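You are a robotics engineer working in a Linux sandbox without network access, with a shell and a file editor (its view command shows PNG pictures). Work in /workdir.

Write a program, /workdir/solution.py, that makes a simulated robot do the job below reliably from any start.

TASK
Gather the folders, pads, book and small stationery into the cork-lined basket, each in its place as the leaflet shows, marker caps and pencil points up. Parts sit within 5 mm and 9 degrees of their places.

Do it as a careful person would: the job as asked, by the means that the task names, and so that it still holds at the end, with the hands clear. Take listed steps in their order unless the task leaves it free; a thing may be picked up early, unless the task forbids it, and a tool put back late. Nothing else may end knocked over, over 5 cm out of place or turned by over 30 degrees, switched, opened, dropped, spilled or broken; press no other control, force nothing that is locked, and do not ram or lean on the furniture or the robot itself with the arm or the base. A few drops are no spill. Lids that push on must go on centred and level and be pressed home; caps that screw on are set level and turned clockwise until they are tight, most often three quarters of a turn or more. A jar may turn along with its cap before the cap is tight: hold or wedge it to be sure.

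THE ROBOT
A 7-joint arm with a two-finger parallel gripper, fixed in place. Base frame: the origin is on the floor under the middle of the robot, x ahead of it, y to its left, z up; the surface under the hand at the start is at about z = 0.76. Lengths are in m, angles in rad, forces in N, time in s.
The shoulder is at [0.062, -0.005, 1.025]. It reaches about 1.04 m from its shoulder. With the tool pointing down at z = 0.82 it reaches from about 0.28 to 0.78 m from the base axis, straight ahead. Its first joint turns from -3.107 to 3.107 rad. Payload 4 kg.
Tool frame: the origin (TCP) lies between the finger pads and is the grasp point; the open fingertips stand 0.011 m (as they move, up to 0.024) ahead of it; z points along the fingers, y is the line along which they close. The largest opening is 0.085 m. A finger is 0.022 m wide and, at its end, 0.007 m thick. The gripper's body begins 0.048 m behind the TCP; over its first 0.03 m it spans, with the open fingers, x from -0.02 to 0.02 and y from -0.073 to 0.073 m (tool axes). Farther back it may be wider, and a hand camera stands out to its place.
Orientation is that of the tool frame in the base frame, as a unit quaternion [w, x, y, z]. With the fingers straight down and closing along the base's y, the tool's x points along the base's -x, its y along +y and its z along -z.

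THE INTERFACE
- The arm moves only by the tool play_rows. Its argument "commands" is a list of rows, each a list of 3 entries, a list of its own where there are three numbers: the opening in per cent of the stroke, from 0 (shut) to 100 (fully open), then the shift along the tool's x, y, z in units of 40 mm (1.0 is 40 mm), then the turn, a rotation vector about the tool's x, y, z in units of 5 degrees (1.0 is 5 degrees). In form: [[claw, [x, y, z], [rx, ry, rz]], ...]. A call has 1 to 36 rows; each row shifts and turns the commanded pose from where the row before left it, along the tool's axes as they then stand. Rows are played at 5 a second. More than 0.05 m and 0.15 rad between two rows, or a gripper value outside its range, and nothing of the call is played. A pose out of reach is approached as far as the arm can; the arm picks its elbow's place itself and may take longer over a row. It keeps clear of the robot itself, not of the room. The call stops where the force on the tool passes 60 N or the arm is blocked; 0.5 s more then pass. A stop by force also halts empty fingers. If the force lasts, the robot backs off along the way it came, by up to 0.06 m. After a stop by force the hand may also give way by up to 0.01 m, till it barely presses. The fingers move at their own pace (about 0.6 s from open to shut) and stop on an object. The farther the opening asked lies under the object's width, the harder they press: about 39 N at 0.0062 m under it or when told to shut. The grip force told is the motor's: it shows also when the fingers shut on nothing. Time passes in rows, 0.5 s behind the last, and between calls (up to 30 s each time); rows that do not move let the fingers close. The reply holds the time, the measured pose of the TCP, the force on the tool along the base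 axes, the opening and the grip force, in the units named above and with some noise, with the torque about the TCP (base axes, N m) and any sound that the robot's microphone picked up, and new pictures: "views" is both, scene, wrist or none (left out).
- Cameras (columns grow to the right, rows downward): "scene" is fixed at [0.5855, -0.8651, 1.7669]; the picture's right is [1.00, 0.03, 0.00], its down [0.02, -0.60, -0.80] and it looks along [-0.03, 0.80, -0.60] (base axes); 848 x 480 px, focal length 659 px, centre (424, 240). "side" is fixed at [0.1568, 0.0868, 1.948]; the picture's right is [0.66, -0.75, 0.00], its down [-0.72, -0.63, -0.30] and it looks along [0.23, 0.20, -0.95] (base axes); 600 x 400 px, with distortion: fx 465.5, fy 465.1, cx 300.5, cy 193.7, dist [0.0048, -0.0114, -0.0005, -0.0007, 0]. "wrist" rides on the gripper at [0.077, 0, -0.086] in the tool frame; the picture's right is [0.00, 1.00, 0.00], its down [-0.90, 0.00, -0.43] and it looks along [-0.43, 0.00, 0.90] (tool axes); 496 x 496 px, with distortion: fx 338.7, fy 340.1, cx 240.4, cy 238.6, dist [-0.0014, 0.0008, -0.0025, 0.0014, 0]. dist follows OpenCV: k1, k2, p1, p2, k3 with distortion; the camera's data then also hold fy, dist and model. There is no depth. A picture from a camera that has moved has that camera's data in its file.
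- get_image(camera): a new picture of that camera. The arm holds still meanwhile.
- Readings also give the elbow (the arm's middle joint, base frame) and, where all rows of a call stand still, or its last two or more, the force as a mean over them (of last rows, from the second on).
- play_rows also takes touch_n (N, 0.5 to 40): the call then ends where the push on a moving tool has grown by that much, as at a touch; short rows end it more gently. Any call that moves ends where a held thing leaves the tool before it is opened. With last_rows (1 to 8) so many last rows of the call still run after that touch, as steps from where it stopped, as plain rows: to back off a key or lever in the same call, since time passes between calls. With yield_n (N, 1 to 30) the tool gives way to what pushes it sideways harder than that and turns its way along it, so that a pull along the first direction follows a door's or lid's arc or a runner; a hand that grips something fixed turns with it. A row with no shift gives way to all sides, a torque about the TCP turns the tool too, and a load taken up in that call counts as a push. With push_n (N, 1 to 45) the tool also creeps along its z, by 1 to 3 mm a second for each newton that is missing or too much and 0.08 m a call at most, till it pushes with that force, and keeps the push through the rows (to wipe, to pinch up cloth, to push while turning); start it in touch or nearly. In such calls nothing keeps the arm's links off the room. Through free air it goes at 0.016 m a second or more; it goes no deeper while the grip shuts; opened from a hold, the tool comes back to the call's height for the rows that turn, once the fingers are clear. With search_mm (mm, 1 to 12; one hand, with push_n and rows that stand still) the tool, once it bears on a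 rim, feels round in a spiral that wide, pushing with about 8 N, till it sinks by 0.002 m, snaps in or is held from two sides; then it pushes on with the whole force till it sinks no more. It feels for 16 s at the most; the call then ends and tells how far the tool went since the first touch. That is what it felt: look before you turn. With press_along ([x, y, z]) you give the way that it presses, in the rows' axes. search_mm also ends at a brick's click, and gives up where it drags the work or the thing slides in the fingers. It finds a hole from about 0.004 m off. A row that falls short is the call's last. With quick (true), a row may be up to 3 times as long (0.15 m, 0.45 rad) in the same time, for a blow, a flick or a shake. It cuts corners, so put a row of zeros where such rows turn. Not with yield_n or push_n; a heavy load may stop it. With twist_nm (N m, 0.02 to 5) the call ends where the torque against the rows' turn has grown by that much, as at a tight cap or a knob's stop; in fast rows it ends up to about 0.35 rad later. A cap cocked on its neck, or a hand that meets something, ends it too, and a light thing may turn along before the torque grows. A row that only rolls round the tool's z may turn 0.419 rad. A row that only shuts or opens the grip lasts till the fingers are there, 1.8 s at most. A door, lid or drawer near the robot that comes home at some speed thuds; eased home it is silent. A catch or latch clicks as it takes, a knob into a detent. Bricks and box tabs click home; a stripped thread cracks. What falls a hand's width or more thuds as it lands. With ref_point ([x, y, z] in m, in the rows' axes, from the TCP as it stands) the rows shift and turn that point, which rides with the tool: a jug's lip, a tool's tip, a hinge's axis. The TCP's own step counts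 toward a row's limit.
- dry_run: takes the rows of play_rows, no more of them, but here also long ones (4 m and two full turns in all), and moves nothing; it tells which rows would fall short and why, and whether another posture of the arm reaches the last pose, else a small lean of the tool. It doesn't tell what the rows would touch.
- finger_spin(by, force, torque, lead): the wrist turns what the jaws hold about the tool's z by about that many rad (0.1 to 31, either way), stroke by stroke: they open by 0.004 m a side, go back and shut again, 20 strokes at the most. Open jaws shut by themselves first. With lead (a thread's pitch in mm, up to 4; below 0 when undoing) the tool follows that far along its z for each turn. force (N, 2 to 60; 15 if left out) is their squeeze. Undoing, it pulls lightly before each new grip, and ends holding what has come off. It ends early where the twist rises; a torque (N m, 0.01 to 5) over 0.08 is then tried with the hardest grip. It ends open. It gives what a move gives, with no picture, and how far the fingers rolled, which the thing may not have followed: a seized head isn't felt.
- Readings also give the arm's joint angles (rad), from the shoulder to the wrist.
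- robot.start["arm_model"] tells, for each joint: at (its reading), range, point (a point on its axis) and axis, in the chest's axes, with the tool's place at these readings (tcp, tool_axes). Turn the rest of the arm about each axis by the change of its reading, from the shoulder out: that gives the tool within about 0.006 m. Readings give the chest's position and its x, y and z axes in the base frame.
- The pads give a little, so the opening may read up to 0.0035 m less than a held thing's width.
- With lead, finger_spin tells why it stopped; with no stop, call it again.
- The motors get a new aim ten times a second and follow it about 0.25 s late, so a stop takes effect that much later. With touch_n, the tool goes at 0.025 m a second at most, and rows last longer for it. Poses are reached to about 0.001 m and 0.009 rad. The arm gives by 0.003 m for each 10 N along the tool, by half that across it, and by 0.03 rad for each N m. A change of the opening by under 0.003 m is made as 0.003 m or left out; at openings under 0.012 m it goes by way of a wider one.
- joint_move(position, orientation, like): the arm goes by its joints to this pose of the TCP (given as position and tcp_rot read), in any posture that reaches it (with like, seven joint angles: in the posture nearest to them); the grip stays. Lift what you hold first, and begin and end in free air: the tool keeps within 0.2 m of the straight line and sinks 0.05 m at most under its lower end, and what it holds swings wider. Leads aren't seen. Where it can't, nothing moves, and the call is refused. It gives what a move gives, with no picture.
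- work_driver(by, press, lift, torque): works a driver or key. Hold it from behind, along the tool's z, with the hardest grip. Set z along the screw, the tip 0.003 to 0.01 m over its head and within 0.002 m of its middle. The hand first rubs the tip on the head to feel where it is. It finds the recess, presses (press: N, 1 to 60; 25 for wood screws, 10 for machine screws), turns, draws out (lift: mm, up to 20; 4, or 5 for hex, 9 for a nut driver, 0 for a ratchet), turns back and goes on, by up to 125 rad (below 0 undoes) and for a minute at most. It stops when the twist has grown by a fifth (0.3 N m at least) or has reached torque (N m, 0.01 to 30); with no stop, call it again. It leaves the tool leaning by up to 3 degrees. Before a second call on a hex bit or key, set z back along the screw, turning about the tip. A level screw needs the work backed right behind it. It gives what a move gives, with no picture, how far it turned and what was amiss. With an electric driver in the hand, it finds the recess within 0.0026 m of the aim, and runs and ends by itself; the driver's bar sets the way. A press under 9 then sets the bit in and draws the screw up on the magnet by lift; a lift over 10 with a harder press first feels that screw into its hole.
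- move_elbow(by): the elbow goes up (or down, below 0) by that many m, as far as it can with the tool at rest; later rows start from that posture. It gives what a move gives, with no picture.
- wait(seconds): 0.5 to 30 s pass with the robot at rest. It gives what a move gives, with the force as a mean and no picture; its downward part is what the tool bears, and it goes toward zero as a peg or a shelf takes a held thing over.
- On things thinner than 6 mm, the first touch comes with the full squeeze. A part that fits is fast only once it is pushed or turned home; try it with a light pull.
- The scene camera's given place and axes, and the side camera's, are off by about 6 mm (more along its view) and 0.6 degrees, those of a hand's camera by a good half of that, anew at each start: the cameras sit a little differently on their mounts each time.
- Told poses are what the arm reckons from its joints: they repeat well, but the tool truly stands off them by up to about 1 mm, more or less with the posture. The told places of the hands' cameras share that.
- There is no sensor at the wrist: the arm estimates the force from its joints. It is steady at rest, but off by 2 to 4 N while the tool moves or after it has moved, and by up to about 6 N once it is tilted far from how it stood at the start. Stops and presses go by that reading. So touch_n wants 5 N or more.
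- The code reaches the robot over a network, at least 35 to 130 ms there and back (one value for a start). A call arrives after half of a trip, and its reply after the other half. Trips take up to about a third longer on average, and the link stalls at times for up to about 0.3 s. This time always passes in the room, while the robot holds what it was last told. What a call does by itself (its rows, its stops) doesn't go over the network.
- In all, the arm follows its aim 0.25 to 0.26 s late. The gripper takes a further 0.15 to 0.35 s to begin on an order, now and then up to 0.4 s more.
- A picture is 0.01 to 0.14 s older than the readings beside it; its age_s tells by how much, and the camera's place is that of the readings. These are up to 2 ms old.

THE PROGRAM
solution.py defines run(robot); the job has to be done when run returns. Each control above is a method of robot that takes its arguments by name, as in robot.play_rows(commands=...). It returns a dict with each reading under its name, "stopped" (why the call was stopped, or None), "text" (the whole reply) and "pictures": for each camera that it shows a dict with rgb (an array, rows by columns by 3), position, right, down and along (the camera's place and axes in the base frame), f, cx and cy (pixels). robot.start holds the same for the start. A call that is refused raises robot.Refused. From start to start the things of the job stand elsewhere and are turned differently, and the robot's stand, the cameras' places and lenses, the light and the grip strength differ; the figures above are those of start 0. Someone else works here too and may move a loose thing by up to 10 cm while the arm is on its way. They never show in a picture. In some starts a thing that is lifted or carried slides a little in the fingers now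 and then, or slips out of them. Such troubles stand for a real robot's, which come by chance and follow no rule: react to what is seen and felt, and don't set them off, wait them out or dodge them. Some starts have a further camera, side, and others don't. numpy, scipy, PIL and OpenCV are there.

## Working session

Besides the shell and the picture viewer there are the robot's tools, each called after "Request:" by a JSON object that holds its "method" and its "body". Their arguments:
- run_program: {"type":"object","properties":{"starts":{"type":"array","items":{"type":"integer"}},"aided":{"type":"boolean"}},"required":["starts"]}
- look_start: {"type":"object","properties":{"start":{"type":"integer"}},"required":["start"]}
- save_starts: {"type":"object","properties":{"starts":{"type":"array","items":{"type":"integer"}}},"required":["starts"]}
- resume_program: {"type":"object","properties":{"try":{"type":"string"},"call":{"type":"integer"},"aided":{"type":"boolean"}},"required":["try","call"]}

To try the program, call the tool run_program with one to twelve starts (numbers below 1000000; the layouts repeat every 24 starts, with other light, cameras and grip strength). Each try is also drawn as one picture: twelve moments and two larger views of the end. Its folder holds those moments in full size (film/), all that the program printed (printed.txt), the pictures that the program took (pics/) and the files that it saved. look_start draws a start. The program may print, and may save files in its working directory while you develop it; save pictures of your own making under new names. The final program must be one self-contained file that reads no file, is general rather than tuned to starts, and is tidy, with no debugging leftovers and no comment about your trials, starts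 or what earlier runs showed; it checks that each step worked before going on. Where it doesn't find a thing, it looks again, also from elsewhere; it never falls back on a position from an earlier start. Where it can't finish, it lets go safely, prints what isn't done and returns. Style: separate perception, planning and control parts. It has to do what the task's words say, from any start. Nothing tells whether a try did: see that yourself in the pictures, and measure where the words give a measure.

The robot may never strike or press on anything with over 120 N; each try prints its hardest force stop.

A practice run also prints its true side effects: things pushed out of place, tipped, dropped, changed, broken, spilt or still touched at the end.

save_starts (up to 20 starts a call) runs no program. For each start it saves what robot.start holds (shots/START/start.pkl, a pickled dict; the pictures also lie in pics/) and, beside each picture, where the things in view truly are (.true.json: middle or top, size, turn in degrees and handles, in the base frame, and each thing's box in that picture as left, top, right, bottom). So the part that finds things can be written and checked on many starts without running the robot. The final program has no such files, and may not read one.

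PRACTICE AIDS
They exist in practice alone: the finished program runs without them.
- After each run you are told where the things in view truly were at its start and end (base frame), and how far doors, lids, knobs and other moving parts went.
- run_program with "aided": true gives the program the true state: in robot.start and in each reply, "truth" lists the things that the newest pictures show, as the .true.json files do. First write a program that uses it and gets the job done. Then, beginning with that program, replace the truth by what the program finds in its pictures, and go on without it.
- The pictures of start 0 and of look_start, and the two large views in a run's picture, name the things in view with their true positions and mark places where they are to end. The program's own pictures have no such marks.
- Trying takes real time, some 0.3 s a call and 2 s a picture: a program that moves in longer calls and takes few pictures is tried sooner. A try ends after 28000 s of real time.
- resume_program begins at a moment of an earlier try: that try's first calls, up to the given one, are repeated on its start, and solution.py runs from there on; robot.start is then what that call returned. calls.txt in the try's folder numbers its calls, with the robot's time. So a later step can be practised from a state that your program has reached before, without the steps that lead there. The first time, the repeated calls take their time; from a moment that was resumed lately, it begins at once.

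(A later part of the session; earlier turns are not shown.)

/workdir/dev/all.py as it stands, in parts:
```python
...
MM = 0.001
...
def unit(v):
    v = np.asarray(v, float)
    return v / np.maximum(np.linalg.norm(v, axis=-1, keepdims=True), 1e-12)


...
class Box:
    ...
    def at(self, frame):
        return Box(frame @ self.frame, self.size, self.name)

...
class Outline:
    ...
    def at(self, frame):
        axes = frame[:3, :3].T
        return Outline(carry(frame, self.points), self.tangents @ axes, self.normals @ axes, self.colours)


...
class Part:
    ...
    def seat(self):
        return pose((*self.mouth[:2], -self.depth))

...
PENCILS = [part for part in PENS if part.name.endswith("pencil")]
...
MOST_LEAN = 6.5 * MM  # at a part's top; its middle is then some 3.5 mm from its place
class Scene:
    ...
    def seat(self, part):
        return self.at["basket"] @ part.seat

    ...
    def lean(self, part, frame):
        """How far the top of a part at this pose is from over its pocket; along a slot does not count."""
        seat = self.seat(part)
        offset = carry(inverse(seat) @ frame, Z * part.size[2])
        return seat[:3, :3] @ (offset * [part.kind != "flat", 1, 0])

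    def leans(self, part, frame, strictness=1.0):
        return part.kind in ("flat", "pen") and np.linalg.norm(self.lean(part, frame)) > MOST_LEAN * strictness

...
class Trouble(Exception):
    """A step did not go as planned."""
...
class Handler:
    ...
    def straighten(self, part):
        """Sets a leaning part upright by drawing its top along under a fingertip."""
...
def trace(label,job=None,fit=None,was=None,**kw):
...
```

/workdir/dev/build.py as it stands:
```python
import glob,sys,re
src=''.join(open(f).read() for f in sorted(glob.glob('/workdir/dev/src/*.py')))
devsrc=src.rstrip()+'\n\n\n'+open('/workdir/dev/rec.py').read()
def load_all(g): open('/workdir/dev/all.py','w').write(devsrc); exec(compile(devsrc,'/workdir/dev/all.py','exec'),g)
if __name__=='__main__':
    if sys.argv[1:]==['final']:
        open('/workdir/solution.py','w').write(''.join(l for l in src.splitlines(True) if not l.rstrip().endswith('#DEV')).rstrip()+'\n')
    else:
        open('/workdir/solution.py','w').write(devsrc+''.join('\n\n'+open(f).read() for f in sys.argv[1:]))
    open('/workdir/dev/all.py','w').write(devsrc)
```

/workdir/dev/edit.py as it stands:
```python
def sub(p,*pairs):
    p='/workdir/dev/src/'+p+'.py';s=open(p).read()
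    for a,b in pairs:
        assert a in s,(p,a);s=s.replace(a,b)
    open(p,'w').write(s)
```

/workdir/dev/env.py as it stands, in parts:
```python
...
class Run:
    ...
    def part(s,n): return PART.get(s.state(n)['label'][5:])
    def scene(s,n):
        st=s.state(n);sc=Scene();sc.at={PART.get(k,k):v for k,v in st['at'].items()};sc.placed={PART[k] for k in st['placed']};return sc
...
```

```bash
cd /workdir && cat dev/src/f_control.py
```

```text
# ======================================================================================
# Control
# ======================================================================================

TOUCH = 8.0  # newtons


class Trouble(Exception):
    """A step did not go as planned."""


class OutOfReach(Trouble):
    """The arm could not get to a pose."""


class Lost(Trouble):
    """A part is nowhere to be seen."""


class Arm:
    """Moves the tool along poses and keeps the latest readings."""

    ROWS_A_CALL = 36
    ROW_SHIFT, ROW_TURN = 0.04, 5 * DEG
    STEADY, GENTLE, CREEP = (0.025, 0.075), (0.007, 0.03), (0.0015, 0.01)  # length and angle of a row

    def __init__(self, robot):
        self.robot = robot
        self.kinematics = Kinematics(robot.start)
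        self.reading = robot.start
        self.aim = self.tool
        self.claw = 100.0
        self.holding = False

    @property
    def tool(self):
        w, x, y, z = self.reading["tcp_rot"]
        return pose(self.reading["position"], Rotation.from_quat([x, y, z, w]).as_matrix())

    @property
    def joints(self):
        return np.array(self.reading["joint angles"])

    @property
    def opening(self):
        return self.reading["grip_width"]

    def note(self, reading, aim):
        """Takes in the reply to a move. Returns why the arm stopped early, or None."""
        self.reading = reading
        self.aim = self.tool if reading["stopped"] else aim
        if self.holding and (self.opening < 2.5 * MM or "left the tool" in (reading["stopped"] or "")):
            self.holding = False
            raise Trouble("it slipped from the fingers")
        return reading["stopped"]

    def play(self, poses, **options):
        """Plays one call's worth of poses and a row at rest."""
        rows, last = [], self.aim
        for following in poses + poses[-1:]:
            step = inverse(last) @ following
            rows.append([self.claw, (step[:3, 3] / self.ROW_SHIFT).tolist(), (rotvec(step) / self.ROW_TURN).tolist()])
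            last = following
        return self.note(self.robot.play_rows(commands=rows, **options), last)

    def glide(self, path, pace=STEADY):
        """Follows a path through free air, easing in and out."""
        path = [self.aim] + list(path)
        spans = [max(np.divide(gap(a, b), pace)) for a, b in zip(path, path[1:])]
        marks = np.r_[0, np.cumsum(spans)]
        if marks[-1] < 0.01:
            return
        calls = int(np.ceil(marks[-1] / (self.ROWS_A_CALL - 4)))
        share = marks[-1] / calls
        count = int(np.ceil(share)) + 2
        speeds = np.minimum(np.minimum(np.arange(count) + 1, count - np.arange(count)) / 3, 1)
        for call in range(calls):
            poses = []
            for mark in share * (call + np.cumsum(speeds) / speeds.sum()):
                k = min(np.searchsorted(marks, mark, side="right") - 1, len(spans) - 1)
                poses.append(between(path[k], path[k + 1], min(1, (mark - marks[k]) / max(spans[k], 1e-9))))
            if self.play(poses):
                raise Trouble("the arm was stopped")
            distance, angle = gap(self.tool, self.aim)
            if distance > 6 * MM or angle > 2 * DEG:
                self.aim = self.tool
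                raise OutOfReach("the arm fell short of its path")

    def shift(self, by, pace=GENTLE):
        self.glide([shifted(self.aim, by)], pace)

    def feel(self, legs, touch=TOUCH):
        """Follows (pose, row length) legs until the tool meets something, and tells whether it did."""
        poses, batch = [], self.ROWS_A_CALL - 1
        for end, length in legs:
            poses += subdivide(poses[-1] if poses else self.aim, end, length, self.GENTLE[1])
        return any(self.play(poses[first:first + batch], touch_n=touch) for first in range(0, len(poses), batch))

    def swing(self, first, last):
        """Goes from one posture to another by the joints, or along the same way by rows where that is refused."""
        stages = np.linspace(first, last, int(np.abs(last - first)[:6].max() / 0.8) + 2)
        for before, after in zip(stages, stages[1:]):
            if not self.move_joints(self.kinematics.forward(after), like=after.tolist()):
                self.glide([self.kinematics.forward(joints) for joints in np.linspace(before, after, 25)[1:]])

    def move_joints(self, target, **options):
        """Lets the robot find its own way to a pose, and tells whether it found one."""
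        x, y, z, w = Rotation.from_matrix(target[:3, :3]).as_quat()
        try:
            reply = self.robot.joint_move(position=target[:3, 3].tolist(), orientation=[w, x, y, z], **options)
        except self.robot.Refused:
            return False
        if self.note(reply, target):
            raise Trouble("the arm was stopped")
        return True

    def set_opening(self, opening):
        claw = float(np.clip(100 * opening / FULL_OPENING, 0, 100))
        self.holding = False
        if claw != self.claw:
            self.claw = claw
            self.play([self.aim])

    def grip(self, width):
        """Shuts the fingers and tells whether they hold something that wide."""
        self.set_opening(0)
        self.holding = abs(self.opening - width) < min(4.5 * MM, width / 2)
        return self.holding

    def picture(self):
        return self.robot.get_image(camera="wrist")["pictures"]["wrist"]


class Pilot:
    """Takes the hand about the scene along planned ways, and takes the pictures."""

    def __init__(self, arm, planner):
        self.arm, self.planner = arm, planner
        self.mount, self.gains = np.eye(4), (1, 1, 1)
        self.load = self.hold = None  # the part in the hand, and its pose in the tool frame

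    def look(self, at_load=False):
        view = View(self.arm.picture(), self.arm.opening, self.mount, self.gains)
        if self.load and not at_load:
            view.leave_out(body.grown(2 * MM).at(view.tool @ self.hold) for body in self.load.bodies)
        self.arm.aim = view.tool
        return view

    def ways(self, goal, opening=None):
        openings = (self.arm.opening, self.arm.opening if opening is None else opening)
        return self.planner.routes(self.arm.aim, self.arm.joints, goal, openings, self.load, self.hold)

    def go_over(self, goal, opening=None):
        """Goes to where the way down to a pose begins, and sets the fingers there."""
        for tried in range(4):
            for top, postures in itertools.islice(self.ways(goal, opening), tried, tried + 1):
                try:
                    self.arm.glide([top])
                    for first, last in itertools.pairwise(postures):
                        self.arm.swing(first, last)
                except OutOfReach:
                    trace("NOTE out of reach")  #DEV
                    self.unwind()
                    continue
                if opening is not None:
                    self.arm.set_opening(opening)
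                return
        raise Trouble("there is no free way")

    def unwind(self):
        """Gets the arm out of a posture from which the planned ways fail: up, then to an easy one."""
        arm, refuge = self.arm, self.planner.refuge(self.arm.aim)
        trace("NOTE unwind")  #DEV
        with contextlib.suppress(OutOfReach):
            arm.shift(Z * max(0, refuge[2, 3] - 0.1 - arm.aim[2, 3]), Arm.STEADY)
        if not arm.move_joints(refuge, like=arm.kinematics.posture(refuge).tolist()):
            arm.move_joints(refuge)

    def lower(self, goal):
        """Goes straight down to a pose and tells whether the way was free; if not, it backs off a little."""
        met = gap(self.arm.aim, goal)[0] > 0.5 * MM and self.arm.feel([(goal, 0.02)], 1.25 * TOUCH)
        if met:
            self.arm.shift(Z * HOVER)
        return not met

    def go(self, goal, opening=None):
        self.go_over(goal, opening)
        if not self.lower(goal):
            raise Trouble("the way down was not free")

    def view_of(self, target, distance, heading=None, tilt=0):
        """A view of a point, as a list that is empty if the arm finds no place to look from."""
        opening = None if self.load else FULL_OPENING
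        for unwound in (False, True):
            for tool in itertools.islice(self.planner.outlooks(target, distance, heading, tilt), 6):
                if any(self.ways(tool, opening)):
                    self.go(tool, opening)
                    return [self.look()]
            if unwound or any(self.ways(self.planner.refuge(self.arm.aim))):
                return []
            self.unwind()
```

```bash
cd /workdir/dev && python3 t68.py 019 020 021 022 024 2>&1 | cut -c1-220 | head -90; sed -n 60,82p src/c2_things.py
```

```text
19 l fit foot -1.2  2.2 mid  5.5 -1.2 top  12.2  -4.7 true ( 5.3  0.1 t5) T on ( 5.3  0.1 t5) drag -15.8   4.8 (-2.5  2.3 t1) (-3.9  0.9 t2) (-3.9  0.9 t2) tilt 0
23 l fit foot  2.6  0.7 mid -4.3  3.7 top -11.1   6.6 true (-4.8  2.9 t5) T on (-5.5  3.6 t6) drag  13.1  -8.7 ( 2.2 -1.3 t0) ( 2.9 -0.6 t1) ( 0.8  0.1 t0) tilt 0
77 l fit foot -1.3  2.5 mid  4.0 -5.9 top   9.2 -14.3 true ( 5.6 -6.3 t5) F on ( 5.6 -5.3 t5) drag -11.9  18.7 (-0.3  3.8 t3) (-1.3  2.8 t3) (-1.3  2.8 t3) tilt 0
120 l fit foot -0.7  0.4 mid  3.7 -3.5 top   8.0  -7.3 true ( 2.9 -3.2 t3) F on ( 2.9 -3.2 t4) drag -10.3   9.1 (-2.1  1.8 t1) (-0.7  0.4 t0) (-1.4 -0.3 t0) tilt 0
123 r fit foot  0.6 -0.4 mid -1.7  3.6 top  -4.0   7.7 true (-1.2  4.0 t4) T on (-1.2  4.0 t4) drag   4.5  -8.5 ( 0.9  0.5 t1) (-0.5  4.7 t4) (-0.5  4.7 t4) tilt 0
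123 r fit foot  0.6 -0.4 mid -0.2  4.4 top  -1.0   9.2 true (-0.5  4.7 t4) F on ( 0.2  5.4 t5) drag   0.4 -10.5 ( 0.2  5.4 t5) ( 0.2  5.4 t5) ( 0.2  5.4 t5) tilt 0
123 r fit foot  0.3 -0.8 mid -0.0  5.9 top  -0.3  12.7 true ( 0.2  5.4 t5) F on ( 0.2  5.4 t5) drag  -0.2 -15.7 (-0.5 -2.4 t1) ( 0.2 -3.1 t1) (-4.1 -5.9 t6) tilt 1
123 r fit foot  0.7  1.5 mid -4.7 -6.0 top -10.1 -13.5 true (-4.1 -5.9 t6) T on (-4.8 -5.2 t6) drag  13.8  17.7 ( 1.6  2.6 t2) ( 1.6 -1.7 t1) ( 0.9  0.5 t0) tilt 0
124 r fit foot  0.1  1.1 mid -3.3 -0.2 top  -6.7  -1.5 true (-3.5 -0.1 t2) T on (-1.5 -0.1 t3) drag   7.0   1.8 ( 1.5  0.8 t1) ( 1.5 -0.2 t1) (-0.5 -4.2 t3) tilt 0
124 r fit foot -0.1  2.6 mid -1.6 -2.3 top  -3.2  -7.2 true (-0.5 -4.2 t3) T on (-0.5 -3.2 t3) drag   3.4   8.1 ( 1.5  0.8 t1) ( 2.5 -0.2 t0) ( 2.5 -0.2 t0) tilt 0
126 l fit foot  1.9  0.7 mid -1.4  2.8 top  -4.7   4.9 true (-1.3  3.0 t3) T on (-1.3  3.0 t3) drag   5.5  -4.6 ( 0.8  0.8 t1) ( 0.1  4.4 t3) ( 0.1  4.4 t3) tilt 0
126 l fit foot  2.2 -0.3 mid  0.1  3.0 top  -1.9   6.3 true ( 0.1  4.4 t3) F on ( 0.1  4.4 t3) drag   2.0  -6.9 ( 0.8  0.8 t1) (-3.5  0.9 t4) (-3.5  0.9 t4) tilt 0
126 l fit foot  1.6 -0.5 mid -4.0  0.3 top  -9.6   1.2 true (-3.5  0.9 t4) T on (-3.5  0.9 t4) drag  11.0  -1.9 ( 1.5  0.1 t0) (-3.5  0.9 t4) (-3.5  0.9 t4) tilt 0
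126 l fit foot  0.6  0.2 mid -4.4  0.5 top  -9.4   0.7 true (-3.5  0.9 t4) T on (-4.2  1.6 t4) drag  11.2  -0.9 ( 2.2  0.8 t1) ( 2.2 -0.6 t0) ( 2.2 -0.6 t0) tilt 0
130 l fit foot  3.2  0.0 mid -1.7 -1.1 top  -6.5  -2.2 true (-2.9 -0.2 t3) F on (-2.9 -0.2 t3) drag   7.6   2.6 ( 1.1  0.8 t1) ( 2.1  0.7 t1) ( 2.1  0.7 t0) tilt 0


def pad(name, colour, size, mouth, home, depth=48.5):
    width, thickness, height = size
    top = block("white", width, thickness, (height - 0.2, height))
    cover = block(colour, width, (-thickness / 2 - 0.1, -thickness / 2), (0, height - 0.1))
    return Part(name, size, Shape(top, cover), mouth, depth, "flat", in_rack(*home))


def marker(colour, u, place):
    shape = Shape(rod(colour, (0, 12), (2.5, 15), (12, 16.2)), rod("white", (12, 16.2), (96.3, 16.2)),
                  rod(colour, (96.3, 16.4), (130, 16.4), (134, 15), (136, 12)))
    return Part(f"{colour} marker", (16, 16, 136), shape, (u, -45.8, 18.9), 38.5, "pen", on_rest(place, 136, 23), 0)


def pencil(name, u, place):
    shape = Shape(rod("eraser", (0, 5), (1, 6), (5, 6)), rod("glossy green", (18.3, 7), (156.5, 7)),
                  rod("wood", (156.5, 6.6), (170, 1.6)))
    return Part(name, (7.4, 7.4, 175), shape, (u, -7.8, 10.9), 43.5, "pen", on_rest(place, 175, 19), 0)


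def stapler(colour, length, u, width):
    end = length / 2
```

```bash
cd /workdir/dev && python3 - <<'E'
from edit import sub
sub('d3_scene',
("""MOST_LEAN = 6.5 * MM  # at a part's top; its middle is then some 3.5 mm from its place""",
 """MOST_LEAN = {"flat": 6.5 * MM, "pen": 8.5 * MM}  # at a part's top; its middle is then up to 4 mm from its place"""),
("""        return part.kind in ("flat", "pen") and np.linalg.norm(self.lean(part, frame)) > MOST_LEAN * strictness""",
 """        return np.linalg.norm(self.lean(part, frame)) > MOST_LEAN.get(part.kind, np.inf) * strictness"""))
sub('g_scout',
("""                    scene.at[part] = found.frame if scene.leans(part, found.frame) else scene.seat(part)
""","""                    aslant = part in PENCILS or scene.leans(part, found.frame)
                    scene.at[part] = found.frame if aslant else scene.seat(part)
"""))
sub('e_planning',
("""        The farther a part leans, the farther its foot has slid the other way, and the top must get over the foot.
""","""        The farther a flat part leans, the farther its foot has slid the other way, and the top must get over the foot.
"""),
("""        back = -lean - unit(lean) * max(0, np.linalg.norm(lean) - 6 * MM) / 2
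""","""        slid = max(0, np.linalg.norm(lean) - 6 * MM) / 2 if part.kind == "flat" else 0
        back = -lean - unit(lean) * slid
"""))
sub('i_job',
("""        for _ in range(3):
            trace("==== review\"""","""        for _ in range(self.REVIEWS):
            trace("==== review\""""),
("""    ATTEMPTS = 6
""","""    ATTEMPTS, REVIEWS = 6, 4
"""),
("""        for nudges in range(4):
""","""        for nudges in itertools.count():
"""),
("""                return nudges == 0
            self.handler.straighten(part)
        raise Trouble("it does not stay upright")
""","""                return nudges == 0
            if nudges == self.ATTEMPTS:
                raise Trouble("it does not stay upright")
            self.handler.straighten(part)
"""))
E
cd /workdir && python3 dev/build.py && python3 -c "import solution" && cat dev/jit.py | head -50; nproc
```

```text
from env import *
S=pickle.load(open('/workdir/dev/scenes.pkl','rb'));K=pickle.load(open('/workdir/dev/kins.pkl','rb'))
def finish(sc):
    sc.ground=Delaunay([f[:2,3] for f in sc.at.values()]);return sc
def known(s):
    sc=Scene();sc.at={PART.get(n,n):f for n,f in S[s].items()};return Kinematics(K[s]),finish(sc)
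def jittered(s):
    r=np.random.default_rng(s);U=r.uniform;k=Kinematics(K[s%11]);sc=Scene()
    B=upright(U(.43,.49),U(.29,.41),CORK_TOP,-45*DEG) if s%2 else upright(U(.49,.51),U(-.14,.04),CORK_TOP,-90*DEG);sc.at['basket']=B
    def put(thing,boxes,xs,ys,yaws,m):
        for _ in range(3000):
            f=upright(*carry(B,(U(*xs),U(*ys),0))[:2],TABLE,yaw_of(B)+U(*yaws)*DEG)
            flat=lambda bs:Boxes([Box(pose((*b.frame[:2,3],0),b.frame[:3,:3]),b.size) if b.frame[2,2]>.99 or abs(b.frame[2,2])<.1 else b for b in bs])
            if flat([b.at(f) for b in boxes]).gap_to(flat(sc.boxes()))>m: sc.at[thing]=f;return f
        raise RuntimeError(thing)
    f=put('rack',FIXTURES['rack'],(-.42,-.355),(-.03,.09),(67,103),.003);sc.at.update({p:f@p.home for p in RACKED})
    f=put('pen rest',FIXTURES['pen rest'],(.31,.35),(-.03,.03),(75,105),.018);sc.at.update({p:f@p.home for p in PENS})
    put('leaflet',[solid('l',(-215,215),(-5,260),(0,50))],(.26,.45),(.14,.17),(-10,4),.0)
    for p in STEPS:
        if p.kind=='small': put(p,p.bodies,(-.22,.51),(-.21,.05),(0,360),.018)
    return k,finish(sc)
if __name__=='__main__':
  for s in map(int,sys.argv[1:]):
    k,sc=known(s) if s<100 else jittered(s);P=Planner(k,sc)
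    tool=next(P.outlooks(sc.at['basket'][:3,3],.45));q=k.posture(tool);op=FULL_OPENING;out=[];t0=time.time()
    for p in STEPS:
        for leg in range(3):
            t=time.time();a=P.choose(p,tool,q,op)
            if a is None: out.append('%s NO PLAN %.0fs'%(p.name,time.time()-t));break
            end=sc.at["basket"]@a.spot.frame@a.grasp.tool;tool=sc.at["basket"]@a.spot.withdrawn(a.grasp,RETREAT);q=P.follow([end,tool],k.posture(P.hover(a.spot,inverse(a.grasp.tool))));op=a.grasp.ajar
            g=a.grasp.tool;tip=carry(g,Z*fingertip(a.grasp.width))
            msg='%s %.1f (g%.1f t%.1f s%.1f)'%(p.name,a.cost,a.grasp.cost,a.take.cost,a.spot.cost)
            if len(sys.argv)==2: print(msg,'tilt %.0f tip x%.0f bite %.0f short %.0f lean %.1f %.0fs'%(np.degrees(np.arccos(-g[2,2])),tip[0]*1000,(p.size[2]-tip[2])*1000,(a.spot.frame[2,3]+p.depth)*1000,np.degrees(np.arccos(min(1,a.spot.frame[2,2]))),time.time()-t))
            if not a.spot.final: out.append('DETOUR '+msg+' %.0fs'%(time.time()-t));sc.at[p]=sc.at['basket']@a.spot.frame;continue
            if a.cost>10 or leg: out.append(msg)
            break
        sc.put_in(p)
    print(s,'%.0fs'%(time.time()-t0),'; '.join(out),flush=True)
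2
```

Request:
{"method": "run_program", "body": {"starts": [36,37,38,39,40,41,42,43,44,45,46,47], "aided": true}}

```text
start 36: the program ran to its end; ended at 1501 s after 632 calls; force stops 0; side effects: none; picture: runs/027_start36/film.png
truly, at the start (base frame, m): manila folder middle [0.227, 0.637, 0.878], turned 41.0 degrees; payroll folder middle [0.199, 0.668, 0.878], turned 41.0 degrees; steno pad middle [0.317, 0.655, 0.872], turned 41.0 degrees; steno pad middle [0.224, 0.518, 0.872], turned 41.0 degrees; spiral notebook middle [0.345, 0.624, 0.862], turned 41.0 degrees; spiral notebook middle [0.197, 0.55, 0.862], turned 41.0 degrees; paperback book middle [0.357, 0.579, 0.852], turned 41.0 degrees; battery pack middle [0.244, 0.48, 0.82], turned 41.0 degrees; pencil middle [0.727, 0.141, 0.779], turned -73.0 degrees; pencil middle [0.75, 0.064, 0.779], turned -73.0 degrees; flip chart marker middle [0.739, 0.102, 0.783], turned -73.0 degrees; flip chart marker middle [0.762, 0.025, 0.783], turned -73.0 degrees; flip chart marker middle [0.715, 0.178, 0.783], turned -73.0 degrees; stapler middle [0.344, 0.19, 0.774], turned -47.0 degrees; stapler middle [0.172, 0.32, 0.774], turned -59.0 degrees; wall charger middle [0.609, -0.072, 0.79], turned 16.0 degrees
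truly, at the end (base frame, m): manila folder middle [0.518, 0.404, 0.88], turned -45.0 degrees; payroll folder middle [0.499, 0.389, 0.88], turned -45.0 degrees; steno pad middle [0.425, 0.424, 0.875], turned -45.0 degrees; steno pad middle [0.538, 0.314, 0.875], turned -45.0 degrees; spiral notebook middle [0.406, 0.409, 0.865], turned -45.0 degrees; spiral notebook middle [0.518, 0.296, 0.865], turned -45.0 degrees; paperback book middle [0.372, 0.397, 0.86], turned -45.0 degrees; battery pack middle [0.448, 0.318, 0.843], turned -45.0 degrees; pencil middle [0.512, 0.26, 0.861], turned -15.0 degrees; pencil middle [0.537, 0.231, 0.86], turned -15.0 degrees; flip chart marker middle [0.46, 0.253, 0.846], turned -1.0 degrees; flip chart marker middle [0.488, 0.227, 0.846], turned 1.0 degrees; flip chart marker middle [0.512, 0.201, 0.846], turned 18.0 degrees; stapler middle [0.331, 0.372, 0.821], turned -45.0 degrees; stapler middle [0.403, 0.304, 0.821], turned -45.0 degrees; wall charger middle [0.284, 0.361, 0.83], turned 135.0 degrees

start 37: the program ran to its end; ended at 1255 s after 524 calls; force stops 0; side effects: none; picture: runs/027_start37/film.png
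truly, at the start (base frame, m): manila folder middle [0.166, 0.698, 0.878], turned 37.0 degrees; payroll folder middle [0.141, 0.732, 0.878], turned 37.0 degrees; steno pad middle [0.258, 0.709, 0.872], turned 37.0 degrees; steno pad middle [0.155, 0.58, 0.872], turned 37.0 degrees; spiral notebook middle [0.283, 0.676, 0.862], turned 37.0 degrees; spiral notebook middle [0.13, 0.614, 0.862], turned 37.0 degrees; paperback book middle [0.292, 0.63, 0.852], turned 37.0 degrees; battery pack middle [0.172, 0.541, 0.82], turned 37.0 degrees; pencil middle [0.612, 0.16, 0.779], turned -11.0 degrees; pencil middle [0.69, 0.144, 0.779], turned -11.0 degrees; flip chart marker middle [0.652, 0.152, 0.783], turned -11.0 degrees; flip chart marker middle [0.73, 0.137, 0.783], turned -11.0 degrees; flip chart marker middle [0.573, 0.167, 0.783], turned -11.0 degrees; stapler middle [0.36, 0.164, 0.774], turned -68.0 degrees; stapler middle [0.215, 0.27, 0.774], turned 154.0 degrees; wall charger middle [0.711, -0.073, 0.79], turned -110.0 degrees
truly, at the end (base frame, m): manila folder middle [0.483, 0.441, 0.88], turned -45.0 degrees; payroll folder middle [0.465, 0.424, 0.88], turned -45.0 degrees; steno pad middle [0.393, 0.459, 0.875], turned -45.0 degrees; steno pad middle [0.502, 0.349, 0.875], turned -45.0 degrees; spiral notebook middle [0.371, 0.442, 0.865], turned -45.0 degrees; spiral notebook middle [0.485, 0.327, 0.865], turned -45.0 degrees; paperback book middle [0.338, 0.431, 0.86], turned -45.0 degrees; battery pack middle [0.413, 0.354, 0.843], turned -45.0 degrees; pencil middle [0.473, 0.295, 0.86], turned 15.0 degrees; pencil middle [0.503, 0.264, 0.86], turned 15.0 degrees; flip chart marker middle [0.426, 0.288, 0.846], turned 30.0 degrees; flip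 chart marker middle [0.453, 0.261, 0.846], turned 53.0 degrees; flip chart marker middle [0.479, 0.236, 0.846], turned 27.0 degrees; stapler middle [0.297, 0.407, 0.821], turned -45.0 degrees; stapler middle [0.366, 0.338, 0.821], turned -46.0 degrees; wall charger middle [0.247, 0.397, 0.83], turned 135.0 degrees

start 38: the program ran to its end; ended at 1522 s after 602 calls; force stops 0; side effects: none; picture: runs/027_start38/film.png
truly, at the start (base frame, m): manila folder middle [0.255, 0.625, 0.878], turned 40.0 degrees; payroll folder middle [0.227, 0.657, 0.878], turned 40.0 degrees; steno pad middle [0.345, 0.642, 0.872], turned 40.0 degrees; steno pad middle [0.25, 0.507, 0.872], turned 40.0 degrees; spiral notebook middle [0.372, 0.61, 0.862], turned 40.0 degrees; spiral notebook middle [0.223, 0.539, 0.862], turned 40.0 degrees; paperback book middle [0.384, 0.565, 0.852], turned 40.0 degrees; battery pack middle [0.269, 0.468, 0.82], turned 40.0 degrees; pencil middle [0.737, 0.147, 0.779], turned -49.0 degrees; pencil middle [0.79, 0.087, 0.779], turned -49.0 degrees; flip chart marker middle [0.764, 0.117, 0.783], turned -49.0 degrees; flip chart marker middle [0.816, 0.056, 0.783], turned -49.0 degrees; flip chart marker middle [0.711, 0.177, 0.783], turned -49.0 degrees; stapler middle [0.612, 0.036, 0.774], turned 40.0 degrees; stapler middle [0.338, 0.255, 0.774], turned -9.0 degrees; wall charger middle [0.685, -0.072, 0.79], turned -68.0 degrees
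truly, at the end (base frame, m): manila folder middle [0.588, 0.408, 0.88], turned -45.0 degrees; payroll folder middle [0.571, 0.387, 0.88], turned -45.0 degrees; steno pad middle [0.496, 0.427, 0.875], turned -45.0 degrees; steno pad middle [0.61, 0.314, 0.875], turned -45.0 degrees; spiral notebook middle [0.476, 0.409, 0.865], turned -45.0 degrees; spiral notebook middle [0.588, 0.295, 0.865], turned -45.0 degrees; paperback book middle [0.441, 0.396, 0.86], turned -45.0 degrees; battery pack middle [0.52, 0.32, 0.843], turned -44.0 degrees; pencil middle [0.58, 0.257, 0.86], turned 0.0 degrees; pencil middle [0.609, 0.233, 0.861], turned 19.0 degrees; flip chart marker middle [0.533, 0.251, 0.846], turned -81.0 degrees; flip chart marker middle [0.559, 0.226, 0.846], turned 16.0 degrees; flip chart marker middle [0.585, 0.199, 0.846], turned 14.0 degrees; stapler middle [0.402, 0.372, 0.821], turned -45.0 degrees; stapler middle [0.473, 0.303, 0.821], turned -45.0 degrees; wall charger middle [0.354, 0.361, 0.83], turned 134.0 degrees

start 39: the program ran to its end; ended at 1327 s after 539 calls; force stops 0; side effects: none; picture: runs/027_start39/film.png
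truly, at the start (base frame, m): manila folder middle [0.191, 0.637, 0.878], turned 40.0 degrees; payroll folder middle [0.164, 0.669, 0.878], turned 40.0 degrees; steno pad middle [0.282, 0.653, 0.872], turned 40.0 degrees; steno pad middle [0.186, 0.519, 0.872], turned 40.0 degrees; spiral notebook middle [0.309, 0.621, 0.862], turned 40.0 degrees; spiral notebook middle [0.159, 0.551, 0.862], turned 40.0 degrees; paperback book middle [0.32, 0.576, 0.852], turned 40.0 degrees; battery pack middle [0.205, 0.48, 0.82], turned 40.0 degrees; pencil middle [0.682, 0.16, 0.779], turned -64.0 degrees; pencil middle [0.718, 0.089, 0.779], turned -64.0 degrees; flip chart marker middle [0.7, 0.124, 0.783], turned -64.0 degrees; flip chart marker middle [0.736, 0.052, 0.783], turned -64.0 degrees; flip chart marker middle [0.665, 0.195, 0.783], turned -64.0 degrees; stapler middle [0.364, 0.126, 0.774], turned -49.0 degrees; stapler middle [0.264, 0.223, 0.774], turned -163.0 degrees; wall charger middle [0.603, 0.031, 0.79], turned -122.0 degrees
truly, at the end (base frame, m): manila folder middle [0.518, 0.404, 0.88], turned -45.0 degrees; payroll folder middle [0.501, 0.388, 0.88], turned -45.0 degrees; steno pad middle [0.427, 0.425, 0.875], turned -45.0 degrees; steno pad middle [0.539, 0.313, 0.875], turned -45.0 degrees; spiral notebook middle [0.406, 0.406, 0.865], turned -45.0 degrees; spiral notebook middle [0.522, 0.292, 0.865], turned -45.0 degrees; paperback book middle [0.371, 0.395, 0.86], turned -45.0 degrees; battery pack middle [0.45, 0.32, 0.843], turned -46.0 degrees; pencil middle [0.509, 0.259, 0.86], turned -16.0 degrees; pencil middle [0.538, 0.229, 0.86], turned -2.0 degrees; flip chart marker middle [0.463, 0.252, 0.846], turned -90.0 degrees;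 flip chart marker middle [0.489, 0.227, 0.846], turned 0.0 degrees; flip chart marker middle [0.514, 0.201, 0.846], turned 14.0 degrees; stapler middle [0.331, 0.372, 0.821], turned -45.0 degrees; stapler middle [0.403, 0.304, 0.821], turned -45.0 degrees; wall charger middle [0.283, 0.361, 0.83], turned -45.0 degrees

start 40: the program ran to its end; ended at 1300 s after 550 calls; force stops 0; side effects: none; picture: runs/027_start40/film.png
truly, at the start (base frame, m): manila folder middle [0.475, 0.436, 0.878], turned 21.0 degrees; payroll folder middle [0.46, 0.476, 0.878], turned 21.0 degrees; steno pad middle [0.566, 0.423, 0.872], turned 21.0 degrees; steno pad middle [0.432, 0.326, 0.872], turned 21.0 degrees; spiral notebook middle [0.581, 0.384, 0.862], turned 21.0 degrees; spiral notebook middle [0.417, 0.365, 0.862], turned 21.0 degrees; paperback book middle [0.578, 0.337, 0.852], turned 21.0 degrees; battery pack middle [0.438, 0.283, 0.82], turned 21.0 degrees; pencil middle [0.509, -0.284, 0.779], turned -80.0 degrees; pencil middle [0.523, -0.363, 0.779], turned -80.0 degrees; flip chart marker middle [0.516, -0.324, 0.783], turned -80.0 degrees; flip chart marker middle [0.53, -0.403, 0.783], turned -80.0 degrees; flip chart marker middle [0.503, -0.245, 0.783], turned -80.0 degrees; stapler middle [0.267, 0.081, 0.774], turned -82.0 degrees; stapler middle [0.321, 0.172, 0.774], turned -96.0 degrees; wall charger middle [0.379, -0.45, 0.79], turned -34.0 degrees
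truly, at the end (base frame, m): manila folder middle [0.603, 0.019, 0.88], turned -90.0 degrees; payroll folder middle [0.578, 0.02, 0.88], turned -90.0 degrees; steno pad middle [0.553, 0.097, 0.875], turned -90.0 degrees; steno pad middle [0.552, -0.06, 0.875], turned -90.0 degrees; spiral notebook middle [0.525, 0.099, 0.865], turned -90.0 degrees; spiral notebook middle [0.526, -0.06, 0.865], turned -90.0 degrees; paperback book middle [0.493, 0.118, 0.86], turned -90.0 degrees; battery pack middle [0.494, 0.007, 0.843], turned -90.0 degrees; pencil middle [0.492, -0.077, 0.86], turned -25.0 degrees; pencil middle [0.493, -0.118, 0.86], turned -31.0 degrees; flip chart marker middle [0.454, -0.046, 0.846], turned -16.0 degrees; flip chart marker middle [0.455, -0.085, 0.846], turned -1.0 degrees; flip chart marker middle [0.454, -0.121, 0.846], turned 1.0 degrees; stapler middle [0.447, 0.129, 0.821], turned -90.0 degrees; stapler middle [0.449, 0.03, 0.821], turned -90.0 degrees; wall charger middle [0.405, 0.155, 0.83], turned 90.0 degrees

start 41: the program ran to its end; ended at 1220 s after 500 calls; force stops 0; side effects: none; picture: runs/027_start41/film.png
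truly, at the start (base frame, m): manila folder middle [0.133, 0.663, 0.878], turned 60.0 degrees; payroll folder middle [0.097, 0.684, 0.878], turned 60.0 degrees; steno pad middle [0.213, 0.709, 0.872], turned 60.0 degrees; steno pad middle [0.169, 0.55, 0.872], turned 60.0 degrees; spiral notebook middle [0.249, 0.688, 0.862], turned 60.0 degrees; spiral notebook middle [0.133, 0.571, 0.862], turned 60.0 degrees; paperback book middle [0.275, 0.65, 0.852], turned 60.0 degrees; battery pack middle [0.2, 0.52, 0.82], turned 60.0 degrees; pencil middle [0.656, 0.226, 0.779], turned -37.0 degrees; pencil middle [0.72, 0.177, 0.779], turned -37.0 degrees; flip chart marker middle [0.688, 0.201, 0.783], turned -37.0 degrees; flip chart marker middle [0.752, 0.153, 0.783], turned -37.0 degrees; flip chart marker middle [0.625, 0.249, 0.783], turned -37.0 degrees; stapler middle [0.415, 0.178, 0.774], turned 102.0 degrees; stapler middle [0.345, 0.236, 0.774], turned 60.0 degrees; wall charger middle [0.236, 0.354, 0.79], turned -42.0 degrees
truly, at the end (base frame, m): manila folder middle [0.519, 0.477, 0.88], turned -45.0 degrees; payroll folder middle [0.502, 0.459, 0.88], turned -45.0 degrees; steno pad middle [0.427, 0.495, 0.875], turned -45.0 degrees; steno pad middle [0.541, 0.382, 0.875], turned -45.0 degrees; spiral notebook middle [0.409, 0.476, 0.865], turned -45.0 degrees; spiral notebook middle [0.518, 0.366, 0.865], turned -45.0 degrees; paperback book middle [0.373, 0.465, 0.86], turned -45.0 degrees; battery pack middle [0.449, 0.391, 0.843], turned -45.0 degrees; pencil middle [0.51, 0.33, 0.86], turned -14.0 degrees; pencil middle [0.538, 0.301, 0.86], turned 16.0 degrees; flip chart marker middle [0.46, 0.323, 0.846], turned -64.0 degrees; flip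 chart marker middle [0.487, 0.298, 0.846], turned 1.0 degrees; flip chart marker middle [0.513, 0.271, 0.846], turned 27.0 degrees; stapler middle [0.332, 0.442, 0.821], turned -45.0 degrees; stapler middle [0.403, 0.375, 0.821], turned -45.0 degrees; wall charger middle [0.283, 0.431, 0.83], turned -44.0 degrees

start 42: the program ran to its end; ended at 1 s after 1 calls; force stops 0; side effects: none; picture: runs/027_start42/film.png
truly, at the start (base frame, m): manila folder middle [0.19, 0.671, 0.878], turned 31.0 degrees; payroll folder middle [0.168, 0.707, 0.878], turned 31.0 degrees; steno pad middle [0.282, 0.672, 0.872], turned 31.0 degrees; steno pad middle [0.166, 0.554, 0.872], turned 31.0 degrees; spiral notebook middle [0.303, 0.636, 0.862], turned 31.0 degrees; spiral notebook middle [0.144, 0.59, 0.862], turned 31.0 degrees; paperback book middle [0.307, 0.59, 0.852], turned 31.0 degrees; battery pack middle [0.178, 0.513, 0.82], turned 31.0 degrees; pencil middle [0.648, 0.135, 0.779], turned -48.0 degrees; pencil middle [0.701, 0.076, 0.779], turned -48.0 degrees; flip chart marker middle [0.675, 0.105, 0.783], turned -48.0 degrees; flip chart marker middle [0.729, 0.045, 0.783], turned -48.0 degrees; flip chart marker middle [0.622, 0.165, 0.783], turned -48.0 degrees; stapler middle [0.441, 0.134, 0.774], turned 33.0 degrees; stapler middle [0.248, 0.352, 0.774], turned 163.0 degrees; wall charger middle [0.624, -0.041, 0.79], turned 54.0 degrees
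truly, at the end (base frame, m): manila folder middle [0.19, 0.671, 0.878], turned 31.0 degrees; payroll folder middle [0.168, 0.707, 0.878], turned 31.0 degrees; steno pad middle [0.282, 0.672, 0.872], turned 31.0 degrees; steno pad middle [0.166, 0.554, 0.872], turned 31.0 degrees; spiral notebook middle [0.303, 0.636, 0.862], turned 31.0 degrees; spiral notebook middle [0.144, 0.59, 0.862], turned 31.0 degrees; paperback book middle [0.307, 0.59, 0.852], turned 31.0 degrees; battery pack middle [0.178, 0.513, 0.82], turned 31.0 degrees; pencil middle [0.648, 0.135, 0.779], turned -48.0 degrees; pencil middle [0.701, 0.076, 0.779], turned -48.0 degrees; flip chart marker middle [0.675, 0.105, 0.783], turned -48.0 degrees; flip chart marker middle [0.729, 0.045, 0.783], turned -48.0 degrees; flip chart marker middle [0.622, 0.165, 0.783], turned -48.0 degrees; stapler middle [0.441, 0.134, 0.774], turned 33.0 degrees; stapler middle [0.248, 0.352, 0.774], turned 163.0 degrees; wall charger middle [0.624, -0.041, 0.79], turned 54.0 degrees
Stopped: the arm was stopped.
Not done: the manila folder (its turn did not come).
Not done: the payroll folder (its turn did not come).
Not done: the blue steno pad (its turn did not come).
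Not done: the yellow steno pad (its turn did not come).
Not done: the black notebook (its turn did not come).
Not done: the red notebook (its turn did not come).
Not done: the battery pack (its turn did not come).
Not done: the book (its turn did not come).
Not done: the left pencil (its turn did not come).
Not done: the right pencil (its turn did not come).
Not done: the red marker (its turn did not come).
Not done: the green marker (its turn did not come).
Not done: the blue marker (its turn did not come).
Not done: the yellow stapler (its turn did not come).
Not done: the red stapler (its turn did not come).
Not done: the teal charger (its turn did not come).
Not done: the grey charger (its turn did not come).
Not done: the glue stick (its turn did not come).
Not done: the pink cube (its turn did not come).
Not done: the staple box (its turn did not come).

start 43: the program ran to its end; ended at 1524 s after 613 calls; force stops 0; side effects: none; picture: runs/027_start43/film.png
truly, at the start (base frame, m): manila folder middle [0.076, 0.686, 0.878], turned 38.0 degrees; payroll folder middle [0.05, 0.719, 0.878], turned 38.0 degrees; steno pad middle [0.167, 0.7, 0.872], turned 38.0 degrees; steno pad middle [0.068, 0.568, 0.872], turned 38.0 degrees; spiral notebook middle [0.193, 0.667, 0.862], turned 38.0 degrees; spiral notebook middle [0.042, 0.601, 0.862], turned 38.0 degrees; paperback book middle [0.204, 0.622, 0.852], turned 38.0 degrees; battery pack middle [0.086, 0.529, 0.82], turned 38.0 degrees; pencil middle [0.553, 0.277, 0.779], turned -45.0 degrees; pencil middle [0.609, 0.22, 0.779], turned -45.0 degrees; flip chart marker middle [0.582, 0.247, 0.783], turned -45.0 degrees; flip chart marker middle [0.638, 0.191, 0.783], turned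 -45.0 degrees; flip chart marker middle [0.526, 0.304, 0.783], turned -45.0 degrees; stapler middle [0.288, 0.222, 0.774], turned -45.0 degrees; stapler middle [0.046, 0.405, 0.774], turned -48.0 degrees; wall charger middle [0.585, 0.06, 0.79], turned 123.0 degrees
truly, at the end (base frame, m): manila folder middle [0.41, 0.512, 0.88], turned -45.0 degrees; payroll folder middle [0.395, 0.493, 0.88], turned -45.0 degrees; steno pad middle [0.32, 0.533, 0.875], turned -45.0 degrees; steno pad middle [0.433, 0.418, 0.875], turned -45.0 degrees; spiral notebook middle [0.302, 0.513, 0.865], turned -45.0 degrees; spiral notebook middle [0.412, 0.402, 0.865], turned -45.0 degrees; paperback book middle [0.267, 0.502, 0.86], turned -45.0 degrees; battery pack middle [0.343, 0.426, 0.843], turned -46.0 degrees; pencil middle [0.403, 0.364, 0.86], turned -2.0 degrees; pencil middle [0.432, 0.335, 0.86], turned 30.0 degrees; flip chart marker middle [0.355, 0.358, 0.846], turned 28.0 degrees; flip chart marker middle [0.382, 0.333, 0.846], turned 45.0 degrees; flip chart marker middle [0.407, 0.306, 0.846], turned 35.0 degrees; stapler middle [0.225, 0.478, 0.821], turned -45.0 degrees; stapler middle [0.296, 0.41, 0.821], turned -45.0 degrees; wall charger middle [0.177, 0.467, 0.83], turned 135.0 degrees

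start 44: the program ran to its end; ended at 1251 s after 527 calls; force stops 0; side effects: none; picture: runs/027_start44/film.png
truly, at the start (base frame, m): manila folder middle [0.156, 0.691, 0.878], turned 31.0 degrees; payroll folder middle [0.134, 0.727, 0.878], turned 31.0 degrees; steno pad middle [0.248, 0.693, 0.872], turned 31.0 degrees; steno pad middle [0.132, 0.574, 0.872], turned 31.0 degrees; spiral notebook middle [0.27, 0.657, 0.862], turned 31.0 degrees; spiral notebook middle [0.111, 0.61, 0.862], turned 31.0 degrees; paperback book middle [0.274, 0.611, 0.852], turned 31.0 degrees; battery pack middle [0.145, 0.533, 0.82], turned 31.0 degrees; pencil middle [0.617, 0.189, 0.779], turned -47.0 degrees; pencil middle [0.672, 0.131, 0.779], turned -47.0 degrees; flip chart marker middle [0.645, 0.159, 0.783], turned -47.0 degrees; flip chart marker middle [0.7, 0.101, 0.783], turned -47.0 degrees; flip chart marker middle [0.591, 0.218, 0.783], turned -47.0 degrees; stapler middle [0.392, 0.209, 0.774], turned -44.0 degrees; stapler middle [0.236, 0.345, 0.774], turned -110.0 degrees; wall charger middle [0.378, 0.152, 0.79], turned -174.0 degrees
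truly, at the end (base frame, m): manila folder middle [0.519, 0.476, 0.88], turned -45.0 degrees; payroll folder middle [0.501, 0.46, 0.88], turned -45.0 degrees; steno pad middle [0.426, 0.495, 0.875], turned -45.0 degrees; steno pad middle [0.537, 0.385, 0.875], turned -45.0 degrees; spiral notebook middle [0.405, 0.478, 0.865], turned -45.0 degrees; spiral notebook middle [0.517, 0.365, 0.865], turned -45.0 degrees; paperback book middle [0.371, 0.468, 0.86], turned -45.0 degrees; battery pack middle [0.448, 0.39, 0.843], turned -44.0 degrees; pencil middle [0.509, 0.328, 0.86], turned 15.0 degrees; pencil middle [0.537, 0.3, 0.86], turned 16.0 degrees; flip chart marker middle [0.461, 0.324, 0.846], turned -76.0 degrees; flip chart marker middle [0.487, 0.297, 0.846], turned 44.0 degrees; flip chart marker middle [0.512, 0.271, 0.846], turned 29.0 degrees; stapler middle [0.333, 0.445, 0.821], turned -44.0 degrees; stapler middle [0.402, 0.374, 0.821], turned -45.0 degrees; wall charger middle [0.284, 0.431, 0.83], turned -45.0 degrees

start 45: the program ran to its end; ended at 1151 s after 497 calls; force stops 0; side effects: none; picture: runs/027_start45/film.png
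truly, at the start (base frame, m): manila folder middle [0.128, 0.648, 0.878], turned 44.0 degrees; payroll folder middle [0.099, 0.678, 0.878], turned 44.0 degrees; steno pad middle [0.217, 0.67, 0.872], turned 44.0 degrees; steno pad middle [0.131, 0.529, 0.872], turned 44.0 degrees; spiral notebook middle [0.247, 0.64, 0.862], turned 44.0 degrees; spiral notebook middle [0.102, 0.559, 0.862], turned 44.0 degrees; paperback book middle [0.261, 0.596, 0.852], turned 44.0 degrees; battery pack middle [0.153, 0.492, 0.82], turned 44.0 degrees; pencil middle [0.659, 0.232, 0.779], turned -40.0 degrees; pencil middle [0.721, 0.181, 0.779], turned -40.0 degrees; flip chart marker middle [0.69, 0.206, 0.783], turned -40.0 degrees; flip chart marker middle [0.752, 0.155, 0.783], turned -40.0 degrees; flip chart marker middle [0.629, 0.257, 0.783], turned -40.0 degrees; stapler middle [0.347, 0.237, 0.774], turned -5.0 degrees; stapler middle [0.237, 0.343, 0.774], turned -91.0 degrees; wall charger middle [0.604, 0.076, 0.79], turned 154.0 degrees
truly, at the end (base frame, m): manila folder middle [0.518, 0.477, 0.88], turned -45.0 degrees; payroll folder middle [0.499, 0.458, 0.88], turned -45.0 degrees; steno pad middle [0.426, 0.496, 0.875], turned -45.0 degrees; steno pad middle [0.539, 0.384, 0.875], turned -45.0 degrees; spiral notebook middle [0.409, 0.476, 0.865], turned -45.0 degrees; spiral notebook middle [0.522, 0.363, 0.865], turned -45.0 degrees; paperback book middle [0.372, 0.467, 0.86], turned -45.0 degrees; battery pack middle [0.448, 0.391, 0.843], turned -45.0 degrees; pencil middle [0.508, 0.329, 0.86], turned 15.0 degrees; pencil middle [0.538, 0.299, 0.86], turned 16.0 degrees; flip chart marker middle [0.46, 0.322, 0.846], turned -63.0 degrees; flip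 chart marker middle [0.486, 0.297, 0.846], turned 45.0 degrees; flip chart marker middle [0.513, 0.272, 0.846], turned 29.0 degrees; stapler middle [0.332, 0.441, 0.821], turned -45.0 degrees; stapler middle [0.403, 0.374, 0.821], turned -45.0 degrees; wall charger middle [0.283, 0.431, 0.83], turned -45.0 degrees

start 46: the program ran to its end; ended at 1391 s after 567 calls; force stops 0; side effects: none; picture: runs/027_start46/film.png
truly, at the start (base frame, m): manila folder middle [0.481, 0.383, 0.878], turned 9.0 degrees; payroll folder middle [0.474, 0.425, 0.878], turned 9.0 degrees; steno pad middle [0.567, 0.351, 0.872], turned 9.0 degrees; steno pad middle [0.416, 0.283, 0.872], turned 9.0 degrees; spiral notebook middle [0.574, 0.31, 0.862], turned 9.0 degrees; spiral notebook middle [0.41, 0.325, 0.862], turned 9.0 degrees; paperback book middle [0.561, 0.265, 0.852], turned 9.0 degrees; battery pack middle [0.413, 0.241, 0.82], turned 9.0 degrees; pencil middle [0.538, -0.33, 0.779], turned -82.0 degrees; pencil middle [0.549, -0.409, 0.779], turned -82.0 degrees; flip chart marker middle [0.543, -0.37, 0.783], turned -82.0 degrees; flip chart marker middle [0.554, -0.45, 0.783], turned -82.0 degrees; flip chart marker middle [0.533, -0.291, 0.783], turned -82.0 degrees; stapler middle [0.324, -0.116, 0.774], turned 67.0 degrees; stapler middle [0.322, 0.11, 0.774], turned 111.0 degrees; wall charger middle [0.4, -0.251, 0.79], turned -126.0 degrees
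truly, at the end (base frame, m): manila folder middle [0.604, -0.03, 0.88], turned -90.0 degrees; payroll folder middle [0.579, -0.029, 0.88], turned -90.0 degrees; steno pad middle [0.553, 0.051, 0.875], turned -90.0 degrees; steno pad middle [0.553, -0.108, 0.875], turned -90.0 degrees; spiral notebook middle [0.526, 0.052, 0.865], turned -90.0 degrees; spiral notebook middle [0.525, -0.111, 0.865], turned -90.0 degrees; paperback book middle [0.494, 0.066, 0.86], turned -90.0 degrees; battery pack middle [0.494, -0.041, 0.843], turned -90.0 degrees; pencil middle [0.493, -0.126, 0.86], turned -29.0 degrees; pencil middle [0.491, -0.169, 0.86], turned -30.0 degrees; flip chart marker middle [0.454, -0.096, 0.846], turned -17.0 degrees; flip chart marker middle [0.455, -0.134, 0.846], turned -11.0 degrees; flip chart marker middle [0.454, -0.17, 0.846], turned -16.0 degrees; stapler middle [0.448, 0.078, 0.821], turned -89.0 degrees; stapler middle [0.449, -0.021, 0.821], turned -90.0 degrees; wall charger middle [0.405, 0.106, 0.83], turned 90.0 degrees

start 47: the program ran to its end; ended at 1404 s after 561 calls; force stops 0; side effects: none; picture: runs/027_start47/film.png
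truly, at the start (base frame, m): manila folder middle [0.246, 0.643, 0.878], turned 45.0 degrees; payroll folder middle [0.216, 0.672, 0.878], turned 45.0 degrees; steno pad middle [0.334, 0.668, 0.872], turned 45.0 degrees; steno pad middle [0.252, 0.524, 0.872], turned 45.0 degrees; spiral notebook middle [0.364, 0.638, 0.862], turned 45.0 degrees; spiral notebook middle [0.222, 0.554, 0.862], turned 45.0 degrees; paperback book middle [0.38, 0.594, 0.852], turned 45.0 degrees; battery pack middle [0.275, 0.488, 0.82], turned 45.0 degrees; pencil middle [0.609, 0.11, 0.779], turned -29.0 degrees; pencil middle [0.679, 0.071, 0.779], turned -29.0 degrees; flip chart marker middle [0.645, 0.09, 0.783], turned -29.0 degrees; flip chart marker middle [0.715, 0.051, 0.783], turned -29.0 degrees; flip chart marker middle [0.575, 0.129, 0.783], turned -29.0 degrees; stapler middle [0.382, 0.147, 0.774], turned 110.0 degrees; stapler middle [0.199, 0.322, 0.774], turned -28.0 degrees; wall charger middle [0.249, 0.243, 0.79], turned -106.0 degrees
truly, at the end (base frame, m): manila folder middle [0.518, 0.404, 0.88], turned -45.0 degrees; payroll folder middle [0.499, 0.387, 0.88], turned -45.0 degrees; steno pad middle [0.425, 0.425, 0.875], turned -45.0 degrees; steno pad middle [0.539, 0.313, 0.875], turned -45.0 degrees; spiral notebook middle [0.408, 0.406, 0.865], turned -45.0 degrees; spiral notebook middle [0.521, 0.292, 0.865], turned -45.0 degrees; paperback book middle [0.373, 0.396, 0.86], turned -45.0 degrees; battery pack middle [0.45, 0.32, 0.843], turned -45.0 degrees; pencil middle [0.508, 0.262, 0.861], turned 13.0 degrees; pencil middle [0.537, 0.23, 0.86], turned -14.0 degrees; flip chart marker middle [0.461, 0.253, 0.846], turned 31.0 degrees;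 flip chart marker middle [0.488, 0.226, 0.846], turned 45.0 degrees; flip chart marker middle [0.513, 0.201, 0.846], turned 19.0 degrees; stapler middle [0.332, 0.371, 0.821], turned -45.0 degrees; stapler middle [0.402, 0.303, 0.821], turned -45.0 degrees; wall charger middle [0.283, 0.362, 0.83], turned -45.0 degrees
```

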